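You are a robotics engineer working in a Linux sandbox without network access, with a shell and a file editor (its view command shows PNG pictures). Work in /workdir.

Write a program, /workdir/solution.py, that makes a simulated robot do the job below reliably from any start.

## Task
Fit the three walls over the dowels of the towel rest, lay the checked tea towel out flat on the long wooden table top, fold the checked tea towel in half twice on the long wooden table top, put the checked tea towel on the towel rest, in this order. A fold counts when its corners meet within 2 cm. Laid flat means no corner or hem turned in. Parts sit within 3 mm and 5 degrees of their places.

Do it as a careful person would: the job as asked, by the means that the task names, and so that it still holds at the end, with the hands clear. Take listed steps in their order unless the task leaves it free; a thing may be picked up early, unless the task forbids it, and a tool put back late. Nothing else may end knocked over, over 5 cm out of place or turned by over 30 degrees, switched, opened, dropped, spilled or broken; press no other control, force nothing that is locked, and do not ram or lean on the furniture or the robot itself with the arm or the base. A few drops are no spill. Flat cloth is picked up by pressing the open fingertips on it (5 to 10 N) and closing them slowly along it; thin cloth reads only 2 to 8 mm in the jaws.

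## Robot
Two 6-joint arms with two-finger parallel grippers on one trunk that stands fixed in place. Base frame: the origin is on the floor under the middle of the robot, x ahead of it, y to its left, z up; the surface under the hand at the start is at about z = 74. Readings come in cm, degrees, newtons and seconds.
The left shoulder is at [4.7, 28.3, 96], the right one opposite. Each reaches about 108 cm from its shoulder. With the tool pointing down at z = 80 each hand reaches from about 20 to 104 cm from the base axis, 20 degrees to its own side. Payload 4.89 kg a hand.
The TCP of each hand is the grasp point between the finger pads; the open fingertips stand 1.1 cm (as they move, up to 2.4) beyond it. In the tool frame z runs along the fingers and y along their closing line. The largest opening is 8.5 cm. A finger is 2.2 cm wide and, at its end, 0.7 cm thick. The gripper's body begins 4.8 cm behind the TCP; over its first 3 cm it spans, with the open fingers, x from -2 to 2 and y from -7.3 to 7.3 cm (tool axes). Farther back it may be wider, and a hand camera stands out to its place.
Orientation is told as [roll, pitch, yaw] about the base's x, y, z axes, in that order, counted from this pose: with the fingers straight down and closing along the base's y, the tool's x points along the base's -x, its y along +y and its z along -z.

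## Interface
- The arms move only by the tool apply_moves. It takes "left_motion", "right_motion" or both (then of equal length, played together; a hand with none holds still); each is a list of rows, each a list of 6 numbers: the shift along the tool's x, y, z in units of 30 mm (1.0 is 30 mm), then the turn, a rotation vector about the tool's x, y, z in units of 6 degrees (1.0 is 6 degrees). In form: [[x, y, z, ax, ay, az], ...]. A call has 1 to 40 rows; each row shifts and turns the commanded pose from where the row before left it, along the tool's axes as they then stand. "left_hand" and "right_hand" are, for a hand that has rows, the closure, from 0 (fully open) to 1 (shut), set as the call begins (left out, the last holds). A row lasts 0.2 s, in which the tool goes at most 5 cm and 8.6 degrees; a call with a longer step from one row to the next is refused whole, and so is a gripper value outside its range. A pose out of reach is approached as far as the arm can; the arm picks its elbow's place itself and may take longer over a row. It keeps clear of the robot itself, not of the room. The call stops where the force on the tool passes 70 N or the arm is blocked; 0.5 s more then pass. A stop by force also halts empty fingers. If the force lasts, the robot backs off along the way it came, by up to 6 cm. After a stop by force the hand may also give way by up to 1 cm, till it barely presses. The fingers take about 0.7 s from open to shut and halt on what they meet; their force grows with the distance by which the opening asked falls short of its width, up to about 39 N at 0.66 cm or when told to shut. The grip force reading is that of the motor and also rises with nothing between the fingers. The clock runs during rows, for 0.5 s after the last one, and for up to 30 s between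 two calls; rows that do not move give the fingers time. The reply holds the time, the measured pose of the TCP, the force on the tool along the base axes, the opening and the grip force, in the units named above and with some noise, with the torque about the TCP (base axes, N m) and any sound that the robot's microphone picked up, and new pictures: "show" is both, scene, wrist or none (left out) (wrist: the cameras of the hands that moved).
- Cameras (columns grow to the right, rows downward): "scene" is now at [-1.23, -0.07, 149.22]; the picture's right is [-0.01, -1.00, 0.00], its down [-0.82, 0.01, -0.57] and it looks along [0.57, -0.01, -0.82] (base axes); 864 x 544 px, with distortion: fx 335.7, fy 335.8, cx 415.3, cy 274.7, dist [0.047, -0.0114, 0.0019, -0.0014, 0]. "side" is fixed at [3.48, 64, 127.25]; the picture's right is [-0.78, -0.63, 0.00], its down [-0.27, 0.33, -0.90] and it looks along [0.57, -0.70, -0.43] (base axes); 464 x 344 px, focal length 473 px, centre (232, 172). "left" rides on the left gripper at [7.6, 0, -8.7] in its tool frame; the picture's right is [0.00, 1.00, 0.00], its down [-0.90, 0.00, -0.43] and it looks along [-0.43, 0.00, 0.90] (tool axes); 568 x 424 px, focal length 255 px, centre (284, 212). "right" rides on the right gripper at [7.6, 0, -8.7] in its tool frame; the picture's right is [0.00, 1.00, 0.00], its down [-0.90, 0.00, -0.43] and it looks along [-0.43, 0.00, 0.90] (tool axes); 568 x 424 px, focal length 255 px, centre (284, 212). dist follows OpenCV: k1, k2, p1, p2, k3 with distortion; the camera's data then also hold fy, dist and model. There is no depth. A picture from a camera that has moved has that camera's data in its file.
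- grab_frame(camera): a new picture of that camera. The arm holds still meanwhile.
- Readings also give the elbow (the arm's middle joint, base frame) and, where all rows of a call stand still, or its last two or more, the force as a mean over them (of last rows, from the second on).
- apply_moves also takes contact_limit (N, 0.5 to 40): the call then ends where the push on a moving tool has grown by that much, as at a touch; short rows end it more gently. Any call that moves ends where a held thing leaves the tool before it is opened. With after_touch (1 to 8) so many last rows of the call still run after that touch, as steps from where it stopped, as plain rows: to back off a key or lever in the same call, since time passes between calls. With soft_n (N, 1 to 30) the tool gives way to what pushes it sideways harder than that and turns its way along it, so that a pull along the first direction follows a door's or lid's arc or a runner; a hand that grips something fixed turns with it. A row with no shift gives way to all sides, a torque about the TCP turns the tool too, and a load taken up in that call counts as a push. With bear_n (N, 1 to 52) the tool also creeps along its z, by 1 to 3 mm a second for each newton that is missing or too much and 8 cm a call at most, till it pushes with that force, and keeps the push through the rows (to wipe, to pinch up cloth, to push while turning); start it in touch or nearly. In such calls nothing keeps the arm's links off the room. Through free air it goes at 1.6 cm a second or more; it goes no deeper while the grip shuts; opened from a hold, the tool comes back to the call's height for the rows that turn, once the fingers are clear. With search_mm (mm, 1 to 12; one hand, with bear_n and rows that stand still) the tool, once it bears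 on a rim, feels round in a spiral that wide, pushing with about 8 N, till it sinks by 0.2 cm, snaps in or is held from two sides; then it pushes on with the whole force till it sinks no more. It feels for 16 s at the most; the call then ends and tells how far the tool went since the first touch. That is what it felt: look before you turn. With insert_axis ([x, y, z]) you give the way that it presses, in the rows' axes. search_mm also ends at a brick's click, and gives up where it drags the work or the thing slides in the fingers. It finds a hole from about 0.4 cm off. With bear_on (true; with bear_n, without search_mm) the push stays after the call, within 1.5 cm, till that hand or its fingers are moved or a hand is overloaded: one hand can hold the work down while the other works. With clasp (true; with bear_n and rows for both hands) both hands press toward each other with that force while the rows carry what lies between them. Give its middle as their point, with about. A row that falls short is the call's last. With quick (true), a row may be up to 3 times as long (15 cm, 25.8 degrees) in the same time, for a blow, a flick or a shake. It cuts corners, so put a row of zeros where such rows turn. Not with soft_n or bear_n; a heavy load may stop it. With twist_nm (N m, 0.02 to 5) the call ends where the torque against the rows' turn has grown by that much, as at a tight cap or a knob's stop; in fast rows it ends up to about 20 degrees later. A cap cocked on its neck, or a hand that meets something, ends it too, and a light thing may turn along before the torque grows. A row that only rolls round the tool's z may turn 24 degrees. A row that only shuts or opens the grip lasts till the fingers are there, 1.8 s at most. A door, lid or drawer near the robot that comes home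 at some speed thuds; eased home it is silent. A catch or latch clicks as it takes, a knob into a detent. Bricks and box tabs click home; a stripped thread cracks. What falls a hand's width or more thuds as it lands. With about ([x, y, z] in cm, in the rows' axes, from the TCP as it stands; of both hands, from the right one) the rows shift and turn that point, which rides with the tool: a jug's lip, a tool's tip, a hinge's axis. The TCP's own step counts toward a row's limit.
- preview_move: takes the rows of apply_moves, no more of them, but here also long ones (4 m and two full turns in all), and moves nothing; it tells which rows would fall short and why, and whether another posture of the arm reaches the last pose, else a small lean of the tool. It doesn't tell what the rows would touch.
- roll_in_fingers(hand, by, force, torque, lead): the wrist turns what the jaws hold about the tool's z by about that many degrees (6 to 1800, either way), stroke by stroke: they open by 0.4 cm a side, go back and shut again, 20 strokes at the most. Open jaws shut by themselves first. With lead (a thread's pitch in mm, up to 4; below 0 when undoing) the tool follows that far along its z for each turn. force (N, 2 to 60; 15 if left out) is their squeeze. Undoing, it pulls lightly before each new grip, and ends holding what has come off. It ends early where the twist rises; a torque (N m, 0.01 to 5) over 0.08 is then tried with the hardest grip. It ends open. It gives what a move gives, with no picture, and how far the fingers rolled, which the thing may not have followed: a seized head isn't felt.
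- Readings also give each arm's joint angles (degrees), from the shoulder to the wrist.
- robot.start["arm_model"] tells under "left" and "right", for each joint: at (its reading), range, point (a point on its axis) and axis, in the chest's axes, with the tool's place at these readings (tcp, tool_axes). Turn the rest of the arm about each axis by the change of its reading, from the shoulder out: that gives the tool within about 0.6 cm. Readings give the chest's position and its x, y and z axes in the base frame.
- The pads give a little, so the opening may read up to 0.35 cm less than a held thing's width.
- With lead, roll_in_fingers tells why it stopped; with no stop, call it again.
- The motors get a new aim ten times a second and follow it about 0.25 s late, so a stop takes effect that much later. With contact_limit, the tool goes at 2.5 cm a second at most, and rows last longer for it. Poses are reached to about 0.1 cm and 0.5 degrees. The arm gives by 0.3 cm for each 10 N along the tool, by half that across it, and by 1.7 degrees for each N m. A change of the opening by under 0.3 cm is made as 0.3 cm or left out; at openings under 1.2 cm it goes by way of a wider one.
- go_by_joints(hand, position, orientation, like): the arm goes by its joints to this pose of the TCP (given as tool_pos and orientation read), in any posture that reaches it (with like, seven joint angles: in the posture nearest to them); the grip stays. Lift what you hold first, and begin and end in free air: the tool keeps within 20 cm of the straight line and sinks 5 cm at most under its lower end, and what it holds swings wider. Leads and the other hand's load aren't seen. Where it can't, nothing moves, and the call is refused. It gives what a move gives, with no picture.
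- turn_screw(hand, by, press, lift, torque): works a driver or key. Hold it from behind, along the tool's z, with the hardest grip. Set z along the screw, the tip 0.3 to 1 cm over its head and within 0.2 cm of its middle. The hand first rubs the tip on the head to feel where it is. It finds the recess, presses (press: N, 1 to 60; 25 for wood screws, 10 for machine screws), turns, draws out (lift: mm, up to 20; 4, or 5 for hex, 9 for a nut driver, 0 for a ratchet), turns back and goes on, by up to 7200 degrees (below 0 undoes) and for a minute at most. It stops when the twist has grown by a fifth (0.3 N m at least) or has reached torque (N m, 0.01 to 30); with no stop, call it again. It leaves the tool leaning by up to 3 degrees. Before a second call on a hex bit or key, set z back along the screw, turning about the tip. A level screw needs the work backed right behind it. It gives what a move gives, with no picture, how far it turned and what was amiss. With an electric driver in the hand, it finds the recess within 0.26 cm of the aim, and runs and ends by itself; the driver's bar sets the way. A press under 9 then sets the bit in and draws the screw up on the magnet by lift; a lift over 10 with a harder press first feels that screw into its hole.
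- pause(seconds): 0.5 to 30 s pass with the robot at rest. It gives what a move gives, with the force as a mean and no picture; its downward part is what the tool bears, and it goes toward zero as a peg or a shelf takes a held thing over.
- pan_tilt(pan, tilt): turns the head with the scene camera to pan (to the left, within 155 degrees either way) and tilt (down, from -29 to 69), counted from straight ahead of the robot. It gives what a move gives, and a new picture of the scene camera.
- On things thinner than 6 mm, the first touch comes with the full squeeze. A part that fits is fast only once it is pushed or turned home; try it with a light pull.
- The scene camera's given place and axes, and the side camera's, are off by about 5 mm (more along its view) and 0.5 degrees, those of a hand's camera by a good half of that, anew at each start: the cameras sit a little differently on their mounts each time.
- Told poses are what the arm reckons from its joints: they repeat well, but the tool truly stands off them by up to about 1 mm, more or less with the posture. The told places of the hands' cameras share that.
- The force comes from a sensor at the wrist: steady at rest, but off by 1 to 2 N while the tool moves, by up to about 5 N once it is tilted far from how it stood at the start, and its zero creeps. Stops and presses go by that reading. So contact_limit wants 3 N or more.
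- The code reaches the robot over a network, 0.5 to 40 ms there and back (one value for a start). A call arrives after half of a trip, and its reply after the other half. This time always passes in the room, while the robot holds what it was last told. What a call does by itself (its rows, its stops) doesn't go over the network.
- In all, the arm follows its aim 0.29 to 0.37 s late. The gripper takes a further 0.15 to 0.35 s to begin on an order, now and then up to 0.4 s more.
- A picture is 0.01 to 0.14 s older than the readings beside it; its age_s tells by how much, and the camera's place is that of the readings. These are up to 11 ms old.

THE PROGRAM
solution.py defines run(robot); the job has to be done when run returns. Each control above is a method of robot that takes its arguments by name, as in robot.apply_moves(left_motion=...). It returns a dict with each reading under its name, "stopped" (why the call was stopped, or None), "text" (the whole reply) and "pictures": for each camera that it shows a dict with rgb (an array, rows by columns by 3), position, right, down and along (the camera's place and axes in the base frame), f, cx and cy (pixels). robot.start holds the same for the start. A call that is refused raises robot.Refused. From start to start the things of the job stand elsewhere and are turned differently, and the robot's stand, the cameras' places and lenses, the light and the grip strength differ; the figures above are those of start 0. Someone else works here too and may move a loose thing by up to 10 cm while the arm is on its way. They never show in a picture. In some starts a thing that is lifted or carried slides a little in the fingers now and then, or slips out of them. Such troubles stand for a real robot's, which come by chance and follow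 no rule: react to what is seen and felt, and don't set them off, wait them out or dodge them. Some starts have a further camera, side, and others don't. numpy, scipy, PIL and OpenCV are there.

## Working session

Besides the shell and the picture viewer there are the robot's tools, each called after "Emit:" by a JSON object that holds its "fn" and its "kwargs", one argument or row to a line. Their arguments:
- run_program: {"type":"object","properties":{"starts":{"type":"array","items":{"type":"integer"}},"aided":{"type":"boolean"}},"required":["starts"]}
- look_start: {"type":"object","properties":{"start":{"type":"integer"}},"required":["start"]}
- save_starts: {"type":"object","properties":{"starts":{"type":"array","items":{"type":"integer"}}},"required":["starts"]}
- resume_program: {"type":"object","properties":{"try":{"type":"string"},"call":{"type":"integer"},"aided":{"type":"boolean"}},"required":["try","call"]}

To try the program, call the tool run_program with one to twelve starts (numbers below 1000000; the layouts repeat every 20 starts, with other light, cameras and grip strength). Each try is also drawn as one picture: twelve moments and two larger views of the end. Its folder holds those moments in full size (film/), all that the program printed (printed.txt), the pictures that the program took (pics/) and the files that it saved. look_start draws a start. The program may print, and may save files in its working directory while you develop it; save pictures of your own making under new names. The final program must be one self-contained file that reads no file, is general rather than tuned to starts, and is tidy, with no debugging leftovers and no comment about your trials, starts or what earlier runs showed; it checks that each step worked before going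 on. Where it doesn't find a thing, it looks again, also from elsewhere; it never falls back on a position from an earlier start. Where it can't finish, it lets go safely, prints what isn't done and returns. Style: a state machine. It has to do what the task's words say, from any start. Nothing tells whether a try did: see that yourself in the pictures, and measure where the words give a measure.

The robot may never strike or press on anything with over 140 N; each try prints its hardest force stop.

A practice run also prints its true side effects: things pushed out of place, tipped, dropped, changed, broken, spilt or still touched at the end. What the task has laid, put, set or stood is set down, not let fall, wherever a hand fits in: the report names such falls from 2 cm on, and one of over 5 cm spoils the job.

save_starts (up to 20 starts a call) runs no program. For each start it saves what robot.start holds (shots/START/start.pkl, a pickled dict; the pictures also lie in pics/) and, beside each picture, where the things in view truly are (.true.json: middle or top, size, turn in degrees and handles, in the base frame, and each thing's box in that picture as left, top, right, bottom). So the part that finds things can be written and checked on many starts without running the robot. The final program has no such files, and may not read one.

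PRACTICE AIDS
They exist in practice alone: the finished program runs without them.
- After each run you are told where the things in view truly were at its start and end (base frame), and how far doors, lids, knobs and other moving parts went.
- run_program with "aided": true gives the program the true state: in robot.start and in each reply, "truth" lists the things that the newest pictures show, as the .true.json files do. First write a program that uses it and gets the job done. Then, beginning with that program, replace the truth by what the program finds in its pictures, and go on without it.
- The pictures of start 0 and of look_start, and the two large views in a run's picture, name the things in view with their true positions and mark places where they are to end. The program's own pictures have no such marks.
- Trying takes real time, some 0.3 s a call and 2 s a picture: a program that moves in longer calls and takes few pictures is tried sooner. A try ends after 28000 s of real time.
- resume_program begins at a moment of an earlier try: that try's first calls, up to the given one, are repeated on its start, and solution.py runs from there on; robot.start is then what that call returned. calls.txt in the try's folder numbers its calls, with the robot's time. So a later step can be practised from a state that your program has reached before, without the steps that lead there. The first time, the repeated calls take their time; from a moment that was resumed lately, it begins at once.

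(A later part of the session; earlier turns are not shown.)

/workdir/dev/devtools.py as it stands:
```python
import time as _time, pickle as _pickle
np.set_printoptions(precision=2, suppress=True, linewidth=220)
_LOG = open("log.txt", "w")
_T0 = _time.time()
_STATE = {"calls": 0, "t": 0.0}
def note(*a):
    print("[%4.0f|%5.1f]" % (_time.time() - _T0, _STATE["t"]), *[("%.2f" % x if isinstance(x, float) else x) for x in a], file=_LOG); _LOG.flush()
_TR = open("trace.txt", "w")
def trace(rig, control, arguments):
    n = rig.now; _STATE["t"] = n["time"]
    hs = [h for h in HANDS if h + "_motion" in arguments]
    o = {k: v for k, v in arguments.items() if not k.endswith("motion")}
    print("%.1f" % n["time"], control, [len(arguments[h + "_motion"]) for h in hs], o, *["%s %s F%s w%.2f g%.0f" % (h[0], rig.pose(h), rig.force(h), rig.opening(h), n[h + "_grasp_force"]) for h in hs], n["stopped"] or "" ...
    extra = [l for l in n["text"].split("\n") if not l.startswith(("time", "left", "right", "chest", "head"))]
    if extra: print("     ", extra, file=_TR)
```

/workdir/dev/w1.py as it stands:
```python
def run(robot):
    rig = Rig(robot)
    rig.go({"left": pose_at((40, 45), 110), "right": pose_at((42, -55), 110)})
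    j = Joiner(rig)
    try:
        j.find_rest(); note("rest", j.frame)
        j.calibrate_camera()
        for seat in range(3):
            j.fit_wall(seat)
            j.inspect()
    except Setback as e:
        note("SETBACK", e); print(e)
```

Emit:
{"fn": "run_program", "kwargs": {
  "starts": [0,1,6,10,19,23]
}}

```text
start 0: the program ran to its end; ended at 50 s after 35 calls; force stops 0; side effects: none; picture: runs/005_start0/film.png
truly, at the start (base frame, cm): towel rest middle [59.5, -20.5, 75.5], turned -85.0 degrees; long wall middle [42.9, -20.7, 75.8], turned -92.0 degrees; short wall middle [38.6, -25.6, 75.8], turned -88.0 degrees; short wall middle [32.8, -13.7, 75.8], turned -99.0 degrees; checked tea towel middle [58.2, 27.0, 76.5], its own corners [[62.2, 36.5, 76.3], [50.5, 26.9, 75.8], [50.6, 21.5, 77.7], [67.2, 25.4, 74.1]], 21% lying open; long wooden table top top [64.0, 10.0, 74.0], turned 90.0 degrees; towel rest top [58.6, -20.6, 75.2], turned -85.0 degrees; sponge box middle [64.0, -55.5, 75.8], turned -90.0 degrees; descaler box middle [54.5, -48.0, 75.4], turned 0.0 degrees; scourer box middle [51.5, -56.5, 75.9], turned 0.0 degrees; towel rest leaflet middle [86.9, -10.6, 87.3], turned -89.0 degrees; glove box middle [41.0, -48.0, 75.3], turned 0.0 degrees; dish soap box middle [39.0, -56.5, 75.5], turned 0.0 degrees; brown carton left top flap middle [57.0, -73.0, 74.9], turned to 0.0 degrees (shut 90.0, open 0.0)
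truly, at the end (base frame, cm): towel rest middle [59.5, -20.5, 75.5], turned -85.0 degrees; long wall middle [67.7, -19.9, 77.0], turned -86.0 degrees; short wall middle [38.6, -25.6, 75.8], turned -88.0 degrees; short wall middle [32.8, -13.7, 75.8], turned -99.0 degrees; checked tea towel middle [58.2, 27.0, 76.5], its own corners [[62.2, 36.5, 76.3], [50.5, 26.9, 75.8], [50.6, 21.5, 77.7], [67.2, 25.4, 74.1]], 21% lying open; long wooden table top top [64.0, 10.0, 74.0], turned 90.0 degrees; towel rest top [58.6, -20.6, 75.2], turned -85.0 degrees; towel rest leaflet middle [86.9, -10.6, 87.3], turned -89.0 degrees; descaler box middle [54.5, -48.0, 75.4], turned 0.0 degrees; sponge box middle [64.0, -55.5, 75.8], turned -90.0 degrees; glove box middle [41.0, -48.0, 75.3], turned 0.0 degrees; scourer box middle [51.5, -56.5, 75.9], turned 0.0 degrees
truly, parts that move: brown carton left top flap turns from 90 (shut) to 0 (open) degrees: 0 at the start, 0 to 0 on the way, 0 at the end; brown carton left bottom flap turns from 90 (shut) to 0 (open) degrees: 0 at the start, 0 to 0 on the way, 0 at the end; brown carton left wall turns from 90 (shut) to 0 (open) degrees: 2 at the start, 2 to 2 on the way, 2 at the end; brown carton front bottom flap turns from 90 (shut) to 0 (open) degrees: 0 at the start, 0 to 0 on the way, 0 at the end
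the right hand did not get where it was sent

start 1: the program ran to its end; ended at 125 s after 81 calls; force stops 0; side effects: none; picture: runs/005_start1/film.png
truly, at the start (base frame, cm): towel rest middle [50.6, -16.2, 75.5], turned -89.0 degrees; long wall middle [33.7, -23.0, 75.8], turned -84.0 degrees; short wall middle [27.5, -26.2, 75.8], turned -91.0 degrees; short wall middle [22.8, -29.7, 75.8], turned -90.0 degrees; checked tea towel middle [49.0, 15.9, 76.1], its own corners [[47.9, 25.1, 76.9], [43.0, 11.6, 74.1], [45.2, 6.5, 75.9], [58.1, 23.8, 74.1]], 23% lying open; long wooden table top top [54.0, 5.0, 74.0], turned 90.0 degrees; towel rest top [49.7, -16.2, 75.2], turned -89.0 degrees; towel rest leaflet middle [76.7, -14.4, 87.3], turned -87.0 degrees; descaler box middle [44.5, -53.0, 75.4], turned 0.0 degrees
truly, at the end (base frame, cm): towel rest middle [50.5, -16.2, 75.5], turned -88.0 degrees; long wall middle [61.6, -16.0, 77.0], turned -89.0 degrees; short wall middle [49.2, -1.5, 77.0], turned 2.0 degrees; short wall middle [22.8, -29.7, 75.8], turned -90.0 degrees; checked tea towel middle [49.0, 15.9, 76.1], its own corners [[47.9, 25.1, 76.9], [43.0, 11.6, 74.1], [45.2, 6.5, 75.9], [58.1, 23.8, 74.1]], 23% lying open; long wooden table top top [54.0, 5.0, 74.0], turned 90.0 degrees; towel rest top [49.6, -16.3, 75.2], turned -88.0 degrees; glove box middle [31.0, -53.0, 75.3], turned 0.0 degrees; descaler box middle [44.5, -53.0, 75.4], turned 0.0 degrees; dish soap box middle [29.0, -61.5, 75.5], turned 0.0 degrees; cutlery cup middle [53.5, 62.5, 78.3], turned -90.0 degrees; scourer box middle [41.5, -61.5, 75.9], turned 0.0 degrees; glass tier middle [39.0, 69.8, 76.1], turned -90.0 degrees; drying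 peg middle [53.5, 69.4, 77.4], turned -90.0 degrees
truly, parts that move: brown carton left top flap turns from 90 (shut) to 0 (open) degrees: 0 at the start, 0 to 0 on the way, 0 at the end; brown carton front top flap turns from 90 (shut) to 0 (open) degrees: 0 at the start, 0 to 0 on the way, 0 at the end
the right hand did not get where it was sent

start 6: the program ran to its end; ended at 126 s after 90 calls; force stops 0; side effects: none; picture: runs/005_start6/film.png
truly, at the start (base frame, cm): towel rest middle [63.9, -26.7, 75.5], turned 89.0 degrees; long wall middle [47.6, -37.2, 75.8], turned -88.0 degrees; short wall middle [43.0, -41.1, 75.8], turned -88.0 degrees; short wall middle [38.4, -35.5, 75.8], turned -85.0 degrees; checked tea towel middle [67.5, 4.6, 76.2], its own corners [[68.3, 15.1, 76.2], [57.4, 0.4, 74.1], [62.6, -2.1, 76.3], [78.1, 10.3, 74.1]], 27% lying open; long wooden table top top [69.0, -10.0, 74.0], turned 90.0 degrees; towel rest top [64.8, -26.7, 75.2], turned 89.0 degrees; descaler box middle [59.5, -68.0, 75.4], turned 0.0 degrees; towel rest leaflet middle [88.5, -17.5, 87.3], turned -90.0 degrees; glove box middle [46.0, -68.0, 75.3], turned 0.0 degrees; sponge box middle [69.0, -75.5, 75.8], turned -90.0 degrees; scourer box middle [56.5, -76.5, 75.9], turned 0.0 degrees
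truly, at the end (base frame, cm): towel rest middle [63.9, -26.7, 75.5], turned 89.0 degrees; long wall middle [52.8, -26.4, 77.0], turned -91.0 degrees; short wall middle [64.5, -41.4, 77.0], turned -1.0 degrees; short wall middle [35.8, -35.6, 74.8], turned -84.0 degrees; checked tea towel middle [67.5, 4.6, 76.2], its own corners [[68.3, 15.1, 76.2], [57.4, 0.4, 74.1], [62.6, -2.1, 76.3], [78.1, 10.3, 74.1]], 27% lying open; long wooden table top top [69.0, -10.0, 74.0], turned 90.0 degrees; towel rest top [64.8, -26.7, 75.2], turned 89.0 degrees; glove box middle [46.0, -68.0, 75.3], turned 0.0 degrees; glass tier middle [54.0, 54.8, 76.1], turned -90.0 degrees; descaler box middle [59.5, -68.0, 75.4], turned 0.0 degrees; dish soap box middle [44.0, -76.5, 75.5], turned 0.0 degrees; cutlery cup middle [68.5, 47.5, 78.3], turned -90.0 degrees; drying peg middle [68.5, 54.4, 77.4], turned -90.0 degrees
the right hand did not get where it was sent

start 10: the program ran to its end; ended at 141 s after 102 calls; force stops 0; side effects: tt side1 is still touched; picture: runs/005_start10/film.png
truly, at the start (base frame, cm): towel rest middle [80.9, -15.0, 75.5], turned 84.0 degrees; long wall middle [62.3, -25.8, 75.8], turned -90.0 degrees; short wall middle [58.5, -27.5, 75.8], turned -89.0 degrees; short wall middle [52.4, -21.6, 75.8], turned -91.0 degrees; checked tea towel middle [73.9, 22.5, 76.0], its own corners [[74.0, 32.3, 76.0], [69.5, 17.6, 74.1], [70.0, 14.9, 77.4], [84.1, 29.0, 74.1]], 23% lying open; long wooden table top top [84.0, 5.0, 74.0], turned 90.0 degrees; towel rest top [81.8, -15.1, 75.2], turned 84.0 degrees; glove box middle [61.0, -53.0, 75.3], turned 0.0 degrees
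truly, at the end (base frame, cm): towel rest middle [80.9, -14.9, 75.5], turned 84.0 degrees; long wall middle [69.9, -13.7, 77.0], turned -96.0 degrees; short wall middle [80.3, -29.7, 77.0], turned -6.0 degrees; short wall middle [83.4, -0.3, 77.0], turned -6.0 degrees; checked tea towel middle [73.9, 22.5, 76.0], its own corners [[74.0, 32.3, 76.0], [69.5, 17.6, 74.1], [70.0, 14.9, 77.4], [84.1, 29.0, 74.1]], 23% lying open; long wooden table top top [84.0, 5.0, 74.0], turned 90.0 degrees; towel rest top [81.8, -15.0, 75.2], turned 84.0 degrees; towel rest leaflet middle [106.0, -15.8, 87.3], turned -90.0 degrees
the wall did not go down over its dowels

start 19: the program ran to its end; ended at 84 s after 58 calls; force stops 0; side effects: tt side1 is still touched; picture: runs/005_start19/film.png
truly, at the start (base frame, cm): towel rest middle [59.2, -17.7, 75.5], turned 91.0 degrees; long wall middle [42.9, -21.3, 75.8], turned -93.0 degrees; short wall middle [38.8, -23.5, 75.8], turned -90.0 degrees; short wall middle [35.4, -23.5, 75.8], turned 90.0 degrees; checked tea towel middle [53.3, 22.9, 76.3], its own corners [[52.3, 33.4, 74.1], [47.5, 18.3, 74.1], [47.9, 16.4, 76.5], [63.2, 26.9, 74.1]], 27% lying open; long wooden table top top [64.0, 5.0, 74.0], turned 90.0 degrees; towel rest top [60.1, -17.7, 75.2], turned 91.0 degrees; descaler box middle [54.5, -53.0, 75.4], turned 0.0 degrees; sponge box middle [64.0, -60.5, 75.8], turned -90.0 degrees; towel rest leaflet middle [85.5, -20.7, 87.3], turned -93.0 degrees; scourer box middle [51.5, -61.5, 75.9], turned 0.0 degrees; glove box middle [41.0, -53.0, 75.3], turned 0.0 degrees
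truly, at the end (base frame, cm): towel rest middle [59.3, -17.7, 75.5], turned 91.0 degrees; long wall middle [48.2, -17.9, 77.0], turned -89.0 degrees; short wall middle [38.8, -23.5, 75.8], turned -90.0 degrees; short wall middle [35.4, -23.5, 75.8], turned 90.0 degrees; checked tea towel middle [53.3, 22.9, 76.3], its own corners [[52.3, 33.4, 74.1], [47.5, 18.3, 74.1], [47.9, 16.4, 76.5], [63.2, 26.9, 74.1]], 27% lying open; long wooden table top top [64.0, 5.0, 74.0], turned 90.0 degrees; towel rest top [60.2, -17.6, 75.2], turned 91.0 degrees; glove box middle [41.0, -53.0, 75.3], turned 0.0 degrees; descaler box middle [54.5, -53.0, 75.4], turned 0.0 degrees; dish soap box middle [39.0, -61.5, 75.5], turned 0.0 degrees; cutlery cup middle [63.5, 62.5, 78.3], turned -90.0 degrees; glass tier middle [49.0, 69.8, 76.1], turned -90.0 degrees; sponge box middle [64.0, -60.5, 75.8], turned -90.0 degrees
truly, parts that move: brown carton left wall turns from 90 (shut) to 0 (open) degrees: 2 at the start, 2 to 2 on the way, 2 at the end; brown carton left top flap turns from 90 (shut) to 0 (open) degrees: 0 at the start, 0 to 0 on the way, 0 at the end; brown carton left bottom flap turns from 90 (shut) to 0 (open) degrees: 0 at the start, 0 to 0 on the way, 0 at the end
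the fingers met something beside the wall

start 23: the program ran to its end; ended at 154 s after 116 calls; force stops 0; side effects: none; picture: runs/005_start23/film.png
truly, at the start (base frame, cm): towel rest middle [60.5, -26.0, 75.5], turned -96.0 degrees; long wall middle [43.3, -20.0, 75.8], turned -86.0 degrees; short wall middle [38.8, -23.5, 75.8], turned -90.0 degrees; short wall middle [35.3, -10.6, 75.8], turned -90.0 degrees; checked tea towel middle [56.3, 18.1, 76.2], its own corners [[55.3, 29.5, 75.6], [46.8, 13.2, 74.3], [51.5, 11.2, 78.1], [66.6, 22.8, 74.1]], 26% lying open; long wooden table top top [64.0, 5.0, 74.0], turned 90.0 degrees; towel rest top [59.6, -26.0, 75.2], turned -96.0 degrees; descaler box middle [54.5, -53.0, 75.4], turned 0.0 degrees; towel rest leaflet middle [86.4, -16.7, 87.3], turned -93.0 degrees; sponge box middle [64.0, -60.5, 75.8], turned -90.0 degrees; scourer box middle [51.5, -61.5, 75.9], turned 0.0 degrees; glove box middle [41.0, -53.0, 75.3], turned 0.0 degrees; dish soap box middle [39.0, -61.5, 75.5], turned 0.0 degrees
truly, at the end (base frame, cm): towel rest middle [60.5, -26.1, 75.5], turned -96.0 degrees; long wall middle [71.5, -27.2, 77.0], turned -96.0 degrees; short wall middle [61.0, -11.3, 77.0], turned -6.0 degrees; short wall middle [58.1, -40.8, 77.0], turned -6.0 degrees; checked tea towel middle [56.3, 18.1, 76.2], its own corners [[55.3, 29.5, 75.6], [46.8, 13.2, 74.3], [51.5, 11.2, 78.1], [66.6, 22.8, 74.1]], 26% lying open; long wooden table top top [64.0, 5.0, 74.0], turned 90.0 degrees; towel rest top [59.6, -26.0, 75.2], turned -96.0 degrees; towel rest leaflet middle [86.4, -16.7, 87.3], turned -93.0 degrees; descaler box middle [54.5, -53.0, 75.4], turned 0.0 degrees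; cutlery cup middle [63.5, 62.5, 78.3], turned -90.0 degrees; glass tier middle [49.0, 69.8, 76.1], turned -90.0 degrees; sponge box middle [64.0, -60.5, 75.8], turned -90.0 degrees; glove box middle [41.0, -53.0, 75.3], turned 0.0 degrees
truly, parts that move: brown carton left bottom flap turns from 90 (shut) to 0 (open) degrees: 0 at the start, 0 to 0 on the way, 0 at the end; brown carton left wall turns from 90 (shut) to 0 (open) degrees: 2 at the start, 2 to 2 on the way, 2 at the end; brown carton left top flap turns from 90 (shut) to 0 (open) degrees: 0 at the start, 0 to 0 on the way, 0 at the end; brown carton front top flap turns from 90 (shut) to 0 (open) degrees: 0 at the start, 0 to 0 on the way, 0 at the end
```

```bash
cd /workdir; for d in runs/005*/; do echo $d; cat $d/log.txt | cut -c1-250; done
```

```text
runs/005_start0/
[  11|  6.1] rest [ 59.58 -20.15 -84.47]
[  36| 23.2] calibrated [-0.01 -0.56  0.74  0.05  0.01 -0.06] [ 59.6  -20.48 -85.36] 0.05 [6, 4, 5, 6, 6, 5]
[  73| 48.2] aim high [ 59.6  -20.43 -85.46] [0, 1, 2, 3, 4] [ 59.6  -20.48 -85.36]
[  76| 50.0] SETBACK the right hand did not get where it was sent
runs/005_start1/
[  10|  6.1] rest [ 50.45 -15.9  -88.81]
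[  35| 22.8] calibrated [-0.19 -0.58  0.99  0.01  0.02  0.07] [ 50.53 -16.27 -89.93] 0.09 [6, 3, 5, 6, 6, 5]
[  71| 46.1] aim high [ 50.54 -16.19 -89.83] [0, 1, 2, 3, 4] [ 50.53 -16.27 -89.93]
[  74| 47.6] aim low dowel off [0.12 0.1 ] hole in tool [-8.26  0.08] wall dir -0.60 turn 0.77
[  84| 53.4] inserted [-0.03  0.05  0.    0.13 -0.    0.  ] [-1.8 -1.   6.2] [0.12, 0.07, 0.05]
[  87| 55.2] pressed [-0.02  0.06 -0.01  0.13 -0.1  -0.  ] [-5.1 -2.5 18.7] [0.07, 0.16, 0.04]
[  98| 62.5] inspect [ 50.6  -16.21 -89.92] [0, 1, 2, 3, 4, 5] {0} [array([-0.09, -0.03]), array([-0.08,  0.04]), array([0.04, 0.02]), array([0.05, 0.03]), array([ 0.05, -0.02]), array([ 0.03, -0.03])]
[ 129| 85.2] aim high [ 50.5  -16.23 -89.82] [1, 2, 3, 5] [ 50.6  -16.21 -89.92]
[ 132| 86.6] aim low dowel off [-0.1   0.12] hole in tool [-7.23  0.15] wall dir -1.17 turn 1.05
[ 139| 92.5] inserted [ 0.    0.08  1.74  0.15 -0.    0.  ] [-0.2 -0.2  0.7] [0.13, 0.02, 0.04]
[ 174|111.9] searched [-0.35 -0.24 -0.2   1.05  0.41 -0.18] [0.9 7.2 5.9] ow: [23.7, -31.01, 132.98]
right joints allow a turn about the tool's z of: [140.0, -200.0]
the right tool went since the first touch: [-0.37, -0.25, -0.22]
chest position: [-0.01, 0.01, 96.0]
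chest axes: [[1.0, 0.0, 0.0001], [0.0, 1.0, -0.0002], [-0.0001, 0.0002, 1.0]]
head pan, tilt: [-14.7, 57.7]
[ 178|113.7] pressed [-0.35 -0.24 -0.25  0.86  0.51 -0.38] [-2.6  4.1 20.2] [0.21, 0.06, -0.17]
[ 184|119.0] inspect [ 50.46 -16.29 -89.27] [0, 1, 2, 3, 4, 5] {0, 1} [array([-0.05, -0.01]), array([-0.04,  0.06]), array([0.04, 0.03]), array([ 0.  , -0.02]), array([0.05, 0.  ]), array([ 0.  , -0.06])]
[ 191|125.5] SETBACK the right hand did not get where it was sent
runs/005_start10/
[  11|  6.9] rest [ 81.04 -14.79  84.04]
[  37| 24.1] calibrated [ 0.25 -0.13  0.36 -0.17  0.03  0.14] [ 80.93 -15.02  83.67] 0.05 [6, 5, 6, 5, 6, 6]
[  74| 49.2] aim high [ 80.95 -15.05  83.65] [0, 1, 2, 4, 5] [ 80.93 -15.02  83.67]
[  78| 50.8] aim low dowel off [-0.01 -0.03] hole in tool [-8.23  0.14] wall dir -0.21 turn -0.14
[  89| 57.4] inserted [-0.   -0.03  1.85 -0.06 -0.13 -0.29] [-0.4 -3.8  1.7] [-0.26, 0.02, 0.05]
[  95| 60.7] searched [ 0.05 -0.05  0.17 -0.16  1.4  -0.05] [-0.1 -0.7  1.7] t since the first touch: [0.02, -0.02, -1.68]
chest position: [0.01, -0.0, 95.99]
chest axes: [[1.0, 0.0, 0.0], [0.0, 1.0, 0.0], [0.0, 0.0, 1.0]]
head pan, tilt: [-7.1, 47.0]
stopped in row 2 (right hand): it sank and bears again, or is held from two sides; the commanded pose is now the measured one
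[  99| 62.6] pressed [ 0.06 -0.05  0.17 -0.16  1.4  -0.05] [-4.4 -2.  17.7] [-0.03, 0.18, -0.06]
[ 110| 70.2] inspect [ 80.91 -14.94  83.55] [0, 1, 2, 3, 4, 5] {0} [array([0.02, 0.06]), array([-0.04, -0.1 ]), array([ 0.01, -0.  ]), array([-0.02,  0.02]), array([-0.01, -0.02]), array([0.04, 0.04])]
[ 139| 94.3] aim high [ 80.99 -14.88  83.5 ] [0, 1, 2, 4] [ 80.91 -14.94  83.55]
[ 143| 95.9] aim low dowel off [ 0.06 -0.1 ] hole in tool [-7.04  0.03] wall dir -0.33 turn 0.13
[ 153|102.9] inserted [ 0.03  0.01  0.   -0.13 -0.02 -0.2 ] [ 0.4 -0.1  3. ] [0.03, -0.12, -0.03]
[ 155|104.8] pressed [ 0.01  0.01 -0.01 -0.13 -0.03 -0.3 ] [-5.7 -0.6 17.4] [-0.03, -0.26, -0.03]
[ 161|110.0] inspect [ 80.95 -15.03  83.55] [0, 1, 2, 3, 4, 5] {0, 1} [array([0.05, 0.02]), array([-0.03, -0.13]), array([-0.08,  0.1 ]), array([-0.02,  0.04]), array([0.02, 0.02]), array([ 0.06, -0.06])]
[ 189|130.4] aim high [ 80.88 -14.96  83.57] [0, 1, 3, 4, 5] [ 80.95 -15.03  83.55]
[ 192|132.0] aim low dowel off [-0.01  0.02] hole in tool [-7.1   0.06] wall dir -0.24 turn 0.31
[ 203|139.1] inserted [-0.05 -0.01  0.34 -0.31  0.13  0.29] [ 0.  -0.2  2.8] [0.01, 0.23, 0.03]
[ 208|141.0] pressed [-0.04 -0.01  0.33 -0.31  0.11  0.09] [-3.9 -2.1 20.4] [-0.04, 0.48, 0.03]
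[ 208|141.0] SETBACK the wall did not go down over its dowels
runs/005_start19/
[  10|  6.0] rest [ 59.6  -17.7   91.72]
[  37| 23.0] calibrated [ 0.46  0.01  0.39  0.14 -0.04  0.15] [ 59.28 -17.55  91.31] 0.04 [6, 4, 4, 6, 6, 6]
[  74| 47.6] aim high [ 59.26 -17.58  91.21] [0, 1, 2, 4, 5] [ 59.28 -17.55  91.31]
[  77| 49.1] aim low dowel off [ 0.04 -0.05] hole in tool [-8.21  0.02] wall dir -0.45 turn -0.04
[  88| 55.3] inserted [ 0.09  0.02  1.96  0.04  0.51 -0.19] [-0.5 -0.8 -0.6] [0.0, -0.07, -0.01]
[  97| 60.9] searched [ 0.01 -0.01  0.17 -0.46  0.6   0.21] [-0.5 -0.5  0.3] since the first touch: [-0.07, -0.06, -1.75]
chest position: [-0.0, -0.02, 95.99]
chest axes: [[1.0, 0.0, 0.0], [0.0, 1.0, 0.0], [0.0, 0.0, 1.0]]
head pan, tilt: [-1.6, 54.6]
stopped in row 2 (right hand): it sank and bears again, or is held from two sides; the commanded pose is now the measured one
[ 101| 62.8] pressed [ 0.02 -0.    0.17 -0.46  0.6   0.11] [-4.6 -2.3 18.2] [0.03, 0.09, -0.02]
[ 112| 70.4] inspect [ 59.3  -17.49  91.18] [0, 1, 2, 3, 4, 5] {0} [array([0.04, 0.06]), array([-0.04, -0.07]), array([-0.03, -0.02]), array([-0.  ,  0.01]), array([0.02, 0.03]), array([ 0.02, -0.01])]
[ 128| 84.4] SETBACK the fingers met something beside the wall
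runs/005_start23/
[  10|  5.6] rest [ 60.06 -25.65 -95.75]
[  34| 22.4] calibrated [-0.06  0.3  -0.43 -0.45  0.24 -0.11] [ 60.38 -25.94 -95.25] 0.05 [6, 4, 4, 6, 6, 6]
[  72| 46.5] aim high [ 60.34 -25.99 -95.3 ] [0, 1, 2, 3] [ 60.38 -25.94 -95.25]
[  75| 48.0] aim low dowel off [-0.01 -0.06] hole in tool [-8.22 -0.19] wall dir 0.66 turn -0.16
[  87| 55.1] inserted [ 0.05 -0.03 -0.03 -0.04  0.12  0.19] [ 0.9 -0.3  1.1] [0.05, 0.03, 0.16]
[  91| 57.0] pressed [ 0.04 -0.03 -0.04 -0.14  0.1  -0.01] [-0.7 -1.4 17.6] [0.11, 0.22, 0.15]
[ 101| 64.5] inspect [ 60.36 -25.97 -95.24] [2, 3, 4, 5] set() [array([-0.02,  0.02]), array([0.02, 0.03]), array([-0.  , -0.01]), array([ 0.  , -0.04])]
[ 104| 66.2] inspect [ 60.42 -26.   -95.31] [0, 1, 2, 3, 4, 5] {0} [array([-0.05, -0.07]), array([-0.02,  0.02]), array([ 0.03, -0.01]), array([0.  , 0.04]), array([0.02, 0.03]), array([ 0.03, -0.02])]
[ 135| 89.7] aim high [ 60.42 -26.05 -95.23] [1, 2, 3, 4, 5] [ 60.42 -26.   -95.31]
[ 138| 91.2] aim low dowel off [0.05 0.01] hole in tool [-7.15 -0.09] wall dir 0.39 turn -0.62
[ 148| 98.2] inserted [-0.   -0.02 -0.03 -0.08 -0.09  0.11] [ 0.6 -0.7  0.7] [0.08, 0.07, 0.04]
[ 152|100.0] pressed [ 0.01 -0.02 -0.04 -0.08 -0.1   0.01] [-4.7 -2.6 19.7] [0.04, 0.01, 0.0]
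[ 160|105.3] inspect [ 60.39 -25.94 -95.19] [2, 3, 4, 5] {1} [array([-0.01, -0.03]), array([-0.01, -0.05]), array([-0.01,  0.06]), array([0.03, 0.02])]
[ 163|107.1] inspect [ 60.37 -25.99 -95.25] [0, 1, 2, 3, 4, 5] {0, 1} [array([-0.08, -0.03]), array([-0.01,  0.06]), array([ 0.06, -0.04]), array([-0.  , -0.06]), array([0.03, 0.05]), array([0.01, 0.02])]
[ 190|129.6] aim high [ 60.36 -25.93 -95.29] [0, 2, 3, 4, 5] [ 60.37 -25.99 -95.25]
[ 193|131.1] aim low dowel off [-0.07 -0.09] hole in tool [-7.13 -0.09] wall dir 0.48 turn -0.57
[ 201|137.2] inserted [ 0.   -0.    1.68  0.07  0.11  0.09] [ 0.1  0.2 -0.5] [-0.05, 0.0, 0.04]
[ 221|144.4] searched [-0.09 -0.17 -0.02  0.17  0.4  -0.04] [0.7 0.4 1.9]  the first touch: [-0.07, -0.17, -0.02]
chest position: [0.02, -0.0, 96.0]
chest axes: [[1.0, 0.0, 0.0], [0.0, 1.0, -0.0001], [0.0, 0.0001, 1.0]]
head pan, tilt: [-0.6, 54.9]
stopped in row 2 (right hand): it sank and bears again, or is held from two sides; the commanded pose is now the measured one
[ 226|146.3] pressed [-0.08 -0.16 -0.04  0.07  0.3  -0.03] [-3.9  1.1 18.2] [-0.15, 0.01, 0.02]
[ 235|152.2] inspect [ 60.36 -26.06 -94.97] [2, 3, 4, 5] {1, 2} [array([-0.05, -0.1 ]), array([ 0.03, -0.11]), array([0.03, 0.1 ]), array([-0.02,  0.11])]
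[ 237|153.9] inspect [ 60.37 -26.1  -95.07] [0, 1, 2, 3, 4, 5] {0, 1, 2} [array([-0.07, -0.07]), array([-0.02,  0.02]), array([ 0.04, -0.07]), array([-0.03, -0.11]), array([0.07, 0.13]), array([0.02, 0.1 ])]
runs/005_start6/
[  11|  6.6] rest [ 63.75 -26.31  88.88]
[  37| 24.1] calibrated [ 0.06 -0.33  0.31 -0.18  0.04  0.14] [ 63.79 -26.69  88.45] 0.04 [6, 4, 4, 5, 6, 6]
[  76| 49.2] aim high [ 63.75 -26.72  88.48] [0, 1, 2, 4, 5] [ 63.79 -26.69  88.45]
[  79| 50.8] aim low dowel off [ 0.02 -0.05] hole in tool [-8.22 -0.03] wall dir -0.12 turn -0.10
[  90| 58.2] inserted [ 0.01 -0.04 -0.03  0.   -0.4  -0.19] [-0.3  0.7  1.3] [-0.32, 0.01, 0.03]
[  94| 60.1] pressed [ 0.02 -0.04 -0.03  0.   -0.4  -0.09] [-4.2 -0.5 19. ] [-0.17, 0.24, 0.01]
[ 103| 67.7] inspect [ 63.75 -26.68  88.48] [0, 1, 2, 3, 4, 5] {0} [array([0.03, 0.08]), array([-0.07, -0.04]), array([ 0.02, -0.02]), array([-0.03,  0.  ]), array([0.  , 0.03]), array([ 0.06, -0.05])]
[ 136| 92.4] aim high [ 63.8  -26.63  88.6 ] [0, 2, 3, 4] [ 63.75 -26.68  88.48]
[ 139| 93.9] aim low dowel off [ 0.06 -0.06] hole in tool [-7.25  0.02] wall dir -0.36 turn 0.16
[ 149|101.1] inserted [ 0.05  0.05  0.   -0.16 -0.01 -0.4 ] [-0.9  0.5  8.5] [0.04, 0.31, 0.01]
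[ 152|103.0] pressed [ 0.09  0.05 -0.02 -0.16 -0.11 -0.3 ] [-2.5  0.5 20.7] [0.03, 0.46, 0.01]
[ 160|108.5] inspect [ 63.84 -26.68  88.55] [0, 1, 2, 3, 4, 5] {0, 1} [array([0.11, 0.06]), array([-0.02, -0.1 ]), array([-0.09,  0.07]), array([-0.01,  0.07]), array([-0.02, -0.04]), array([ 0.04, -0.06])]
[ 182|125.7] SETBACK the right hand did not get where it was sent
```

```bash
cd /workdir; for s in 0 6 1 19; do echo == $s; tail -7 runs/005_start$s/trace.txt | cut -c1-330; done; echo; grep -n -A14 "^13[2-9]" runs/005_start10/trace.txt | tail -16| cut -c1-250; cp dev/*.py /tmp/
```

```text
== 0
42.1 apply_moves [1] {} r [ 43.15 -17.46  77.85 -92.3    0.19  -0.21] F[-0.1 -0.4  0.2] w2.79 g0  
43.0 apply_moves [1] {} r [ 43.15 -17.46  77.86 -92.3    0.09  -0.2 ] F[-0.2 -0.1  0.2] w2.79 g0  
44.3 apply_moves [1] {'right_hand': 1.0} r [ 43.08 -17.46  77.94 -92.4    0.19  -0.21] F[-0.2  0.2  1.3] w1.61 g39  
45.5 apply_moves [3] {} r [ 43.09 -17.37  84.48 -92.4   -0.2    0.11] F[-0.2  0.  -1.6] w1.61 g38  
48.2 apply_moves [10] {} r [ 61.52 -17.16  93.48 -85.4   -0.11   0.09] F[ 0.7  0.6 -2. ] w1.61 g39  
50.0 apply_moves [4] {} r [ 67.42 -16.62  84.56 -85.4   -0.2   -0.02] F[ 0.1  0.8 -0.3] w0.00 g31 stopped in row 4 (right hand): the held thing left the tool; the commanded pose is now the measured one 
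      ['stopped in row 4 (right hand): the held thing left the tool; the commanded pose is now the measured one']
== 6
119.2 apply_moves [1] {} r [ 38.29 -35.59  81.37 -85.9   -0.11   0.09] F[0.1 0.5 0.7] w2.79 g0  
120.0 apply_moves [1] {} r [ 38.29 -35.6   81.38 -85.9    0.41  -0.07] F[-0.1  0.4  0.4] w2.79 g0  
121.0 apply_moves [1] {} r [ 38.34 -35.58  81.46 -85.9   -0.17  -0.41] F[-0.5  0.3 -0.1] w2.79 g0  
123.1 apply_moves [1] {'contact_limit': 8} r [ 38.33 -35.62  77.92 -85.9   -0.11   0.09] F[-0.2  0.5  0.5] w2.79 g0  
124.4 apply_moves [1] {'right_hand': 1.0} r [ 38.33 -35.62  77.93 -85.9   -0.11   0.09] F[-0.3  0.8  0.2] w1.61 g44  
125.7 apply_moves [3] {} r [ 38.33 -35.61  84.48 -85.9   -0.1   -0.01] F[-0.5  0.  -0.5] w0.00 g33 stopped in row 3 (right hand): the held thing left the tool; the commanded pose is now the measured one 
      ['stopped in row 3 (right hand): the held thing left the tool; the commanded pose is now the measured one']
== 1
      ['the right tool went since the first touch: [-0.37, -0.25, -0.22]']
113.7 apply_moves [6] {'bear_n': 20} r [49.34 -1.55 80.21  2.2   0.51 -0.38] F[-2.6  4.1 20.2] w1.60 g22  
115.4 apply_moves [1] {'right_hand': 0.6470588235294117} r [49.34 -1.54 80.21  2.1   0.51 -0.38] F[-0.5 -0.4  0. ] w3.05 g0  
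116.8 apply_moves [4] {} r [49.25 -1.78 87.3   2.1   0.01 -0.3 ] F[-0.1 -0.8 -0.2] w3.05 g0  
119.0 apply_moves [8] {'right_hand': 0.0} r [ 47.21 -16.2   98.     0.4   -0.1    0.1 ] F[-0.3 -0.3 -0.1] w8.53 g0  
121.3 apply_moves [8] {} r [ 28.07 -16.3  103.97   0.    -0.     0.  ] F[ 0.5 -0.3 -0.4] w8.53 g0  
125.5 apply_moves [16] {'right_hand': 0.0} r [ 22.5  -29.56  95.39 -90.8    0.     0.2 ] F[-0.5 -0.4 -0.2] w8.53 g0  
== 19
79.2 apply_moves [3] {'right_hand': 0.6705882352941177} r [ 38.79 -23.43  81.41 -89.6    0.1   -0.1 ] F[-1.  -0.9 -0.8] w2.83 g0  
80.1 apply_moves [1] {} r [ 38.91 -23.42  81.42 -90.1    0.1   -0.1 ] F[-1.  -0.2 -1.1] w2.83 g0  
80.9 apply_moves [1] {} r [ 38.82 -23.43  81.43 -90.1    0.1   -0.1 ] F[-1.   0.  -1.1] w2.83 g0  
81.8 apply_moves [1] {} r [ 38.81 -23.45  81.33 -90.1   -0.4   -0.1 ] F[-0.9 -0.9 -1.4] w2.83 g0  
82.7 apply_moves [1] {} r [ 38.8  -23.44  81.41 -90.1    0.2    0.4 ] F[-1.  -0.4 -1.5] w2.83 g0  
84.4 apply_moves [1] {'contact_limit': 8} r [ 38.82 -23.41  79.41 -90.1    0.1    0.1 ] F[-0.1 -0.3  0.4] w2.83 g0 stopped in row 1 (right hand): the force on the tool changed by as much as was asked; the commanded pose now lies on the row's line, as far along as the tool got 
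      ["stopped in row 1 (right hand): the force on the tool changed by as much as was asked; the commanded pose now lies on the row's line, as far along as the tool got"]

75:132.0 apply_moves [4] {} r [83.09 -3.29 84.53 -6.5   0.11  0.09] F[ 0.  -0.1 -0.2] w1.60 g45  
76:133.6 apply_moves [4] {} r [83.44 -0.38 81.39 -6.    0.08 -0.21] F[ 0.1 -0.1 -0.3] w1.60 g45  
77:134.5 apply_moves [1] {} r [83.6  -0.41 81.4  -6.    0.12  0.19] F[ 0.1  0.  -0.6] w1.60 g45  
78:135.3 apply_moves [1] {} r [83.46 -0.3  81.32 -6.5  -0.02 -0.2 ] F[ 0.4 -0.1 -0.5] w1.60 g45  
79:136.2 apply_moves [1] {} r [83.58 -0.38 81.5  -6.    0.13  0.29] F[ 0.4  0.1 -0.7] w1.60 g45  
80:137.1 apply_moves [1] {} r [83.49 -0.37 81.44 -6.   -0.52 -0.15] F[ 0.3  0.  -0.6] w1.60 g45  
81:139.1 apply_moves [6] {'contact_limit': 8} r [83.46 -0.38 79.45 -6.5   0.13  0.29] F[ 0.  -0.2  2.8] w1.60 g46 stopped in row 6 (right hand): the force on the tool changed by as much as was asked; the commanded pose now lies on the row's line, as 
82-      ["stopped in row 6 (right hand): the force on the tool changed by as much as was asked; the commanded pose now lies on the row's line, as far along as the tool got"]
83-141.0 apply_moves [6] {'bear_n': 20} r [83.47 -0.38 79.44 -6.5   0.11  0.09] F[-3.9 -2.1 20.4] w1.60 g44  
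```

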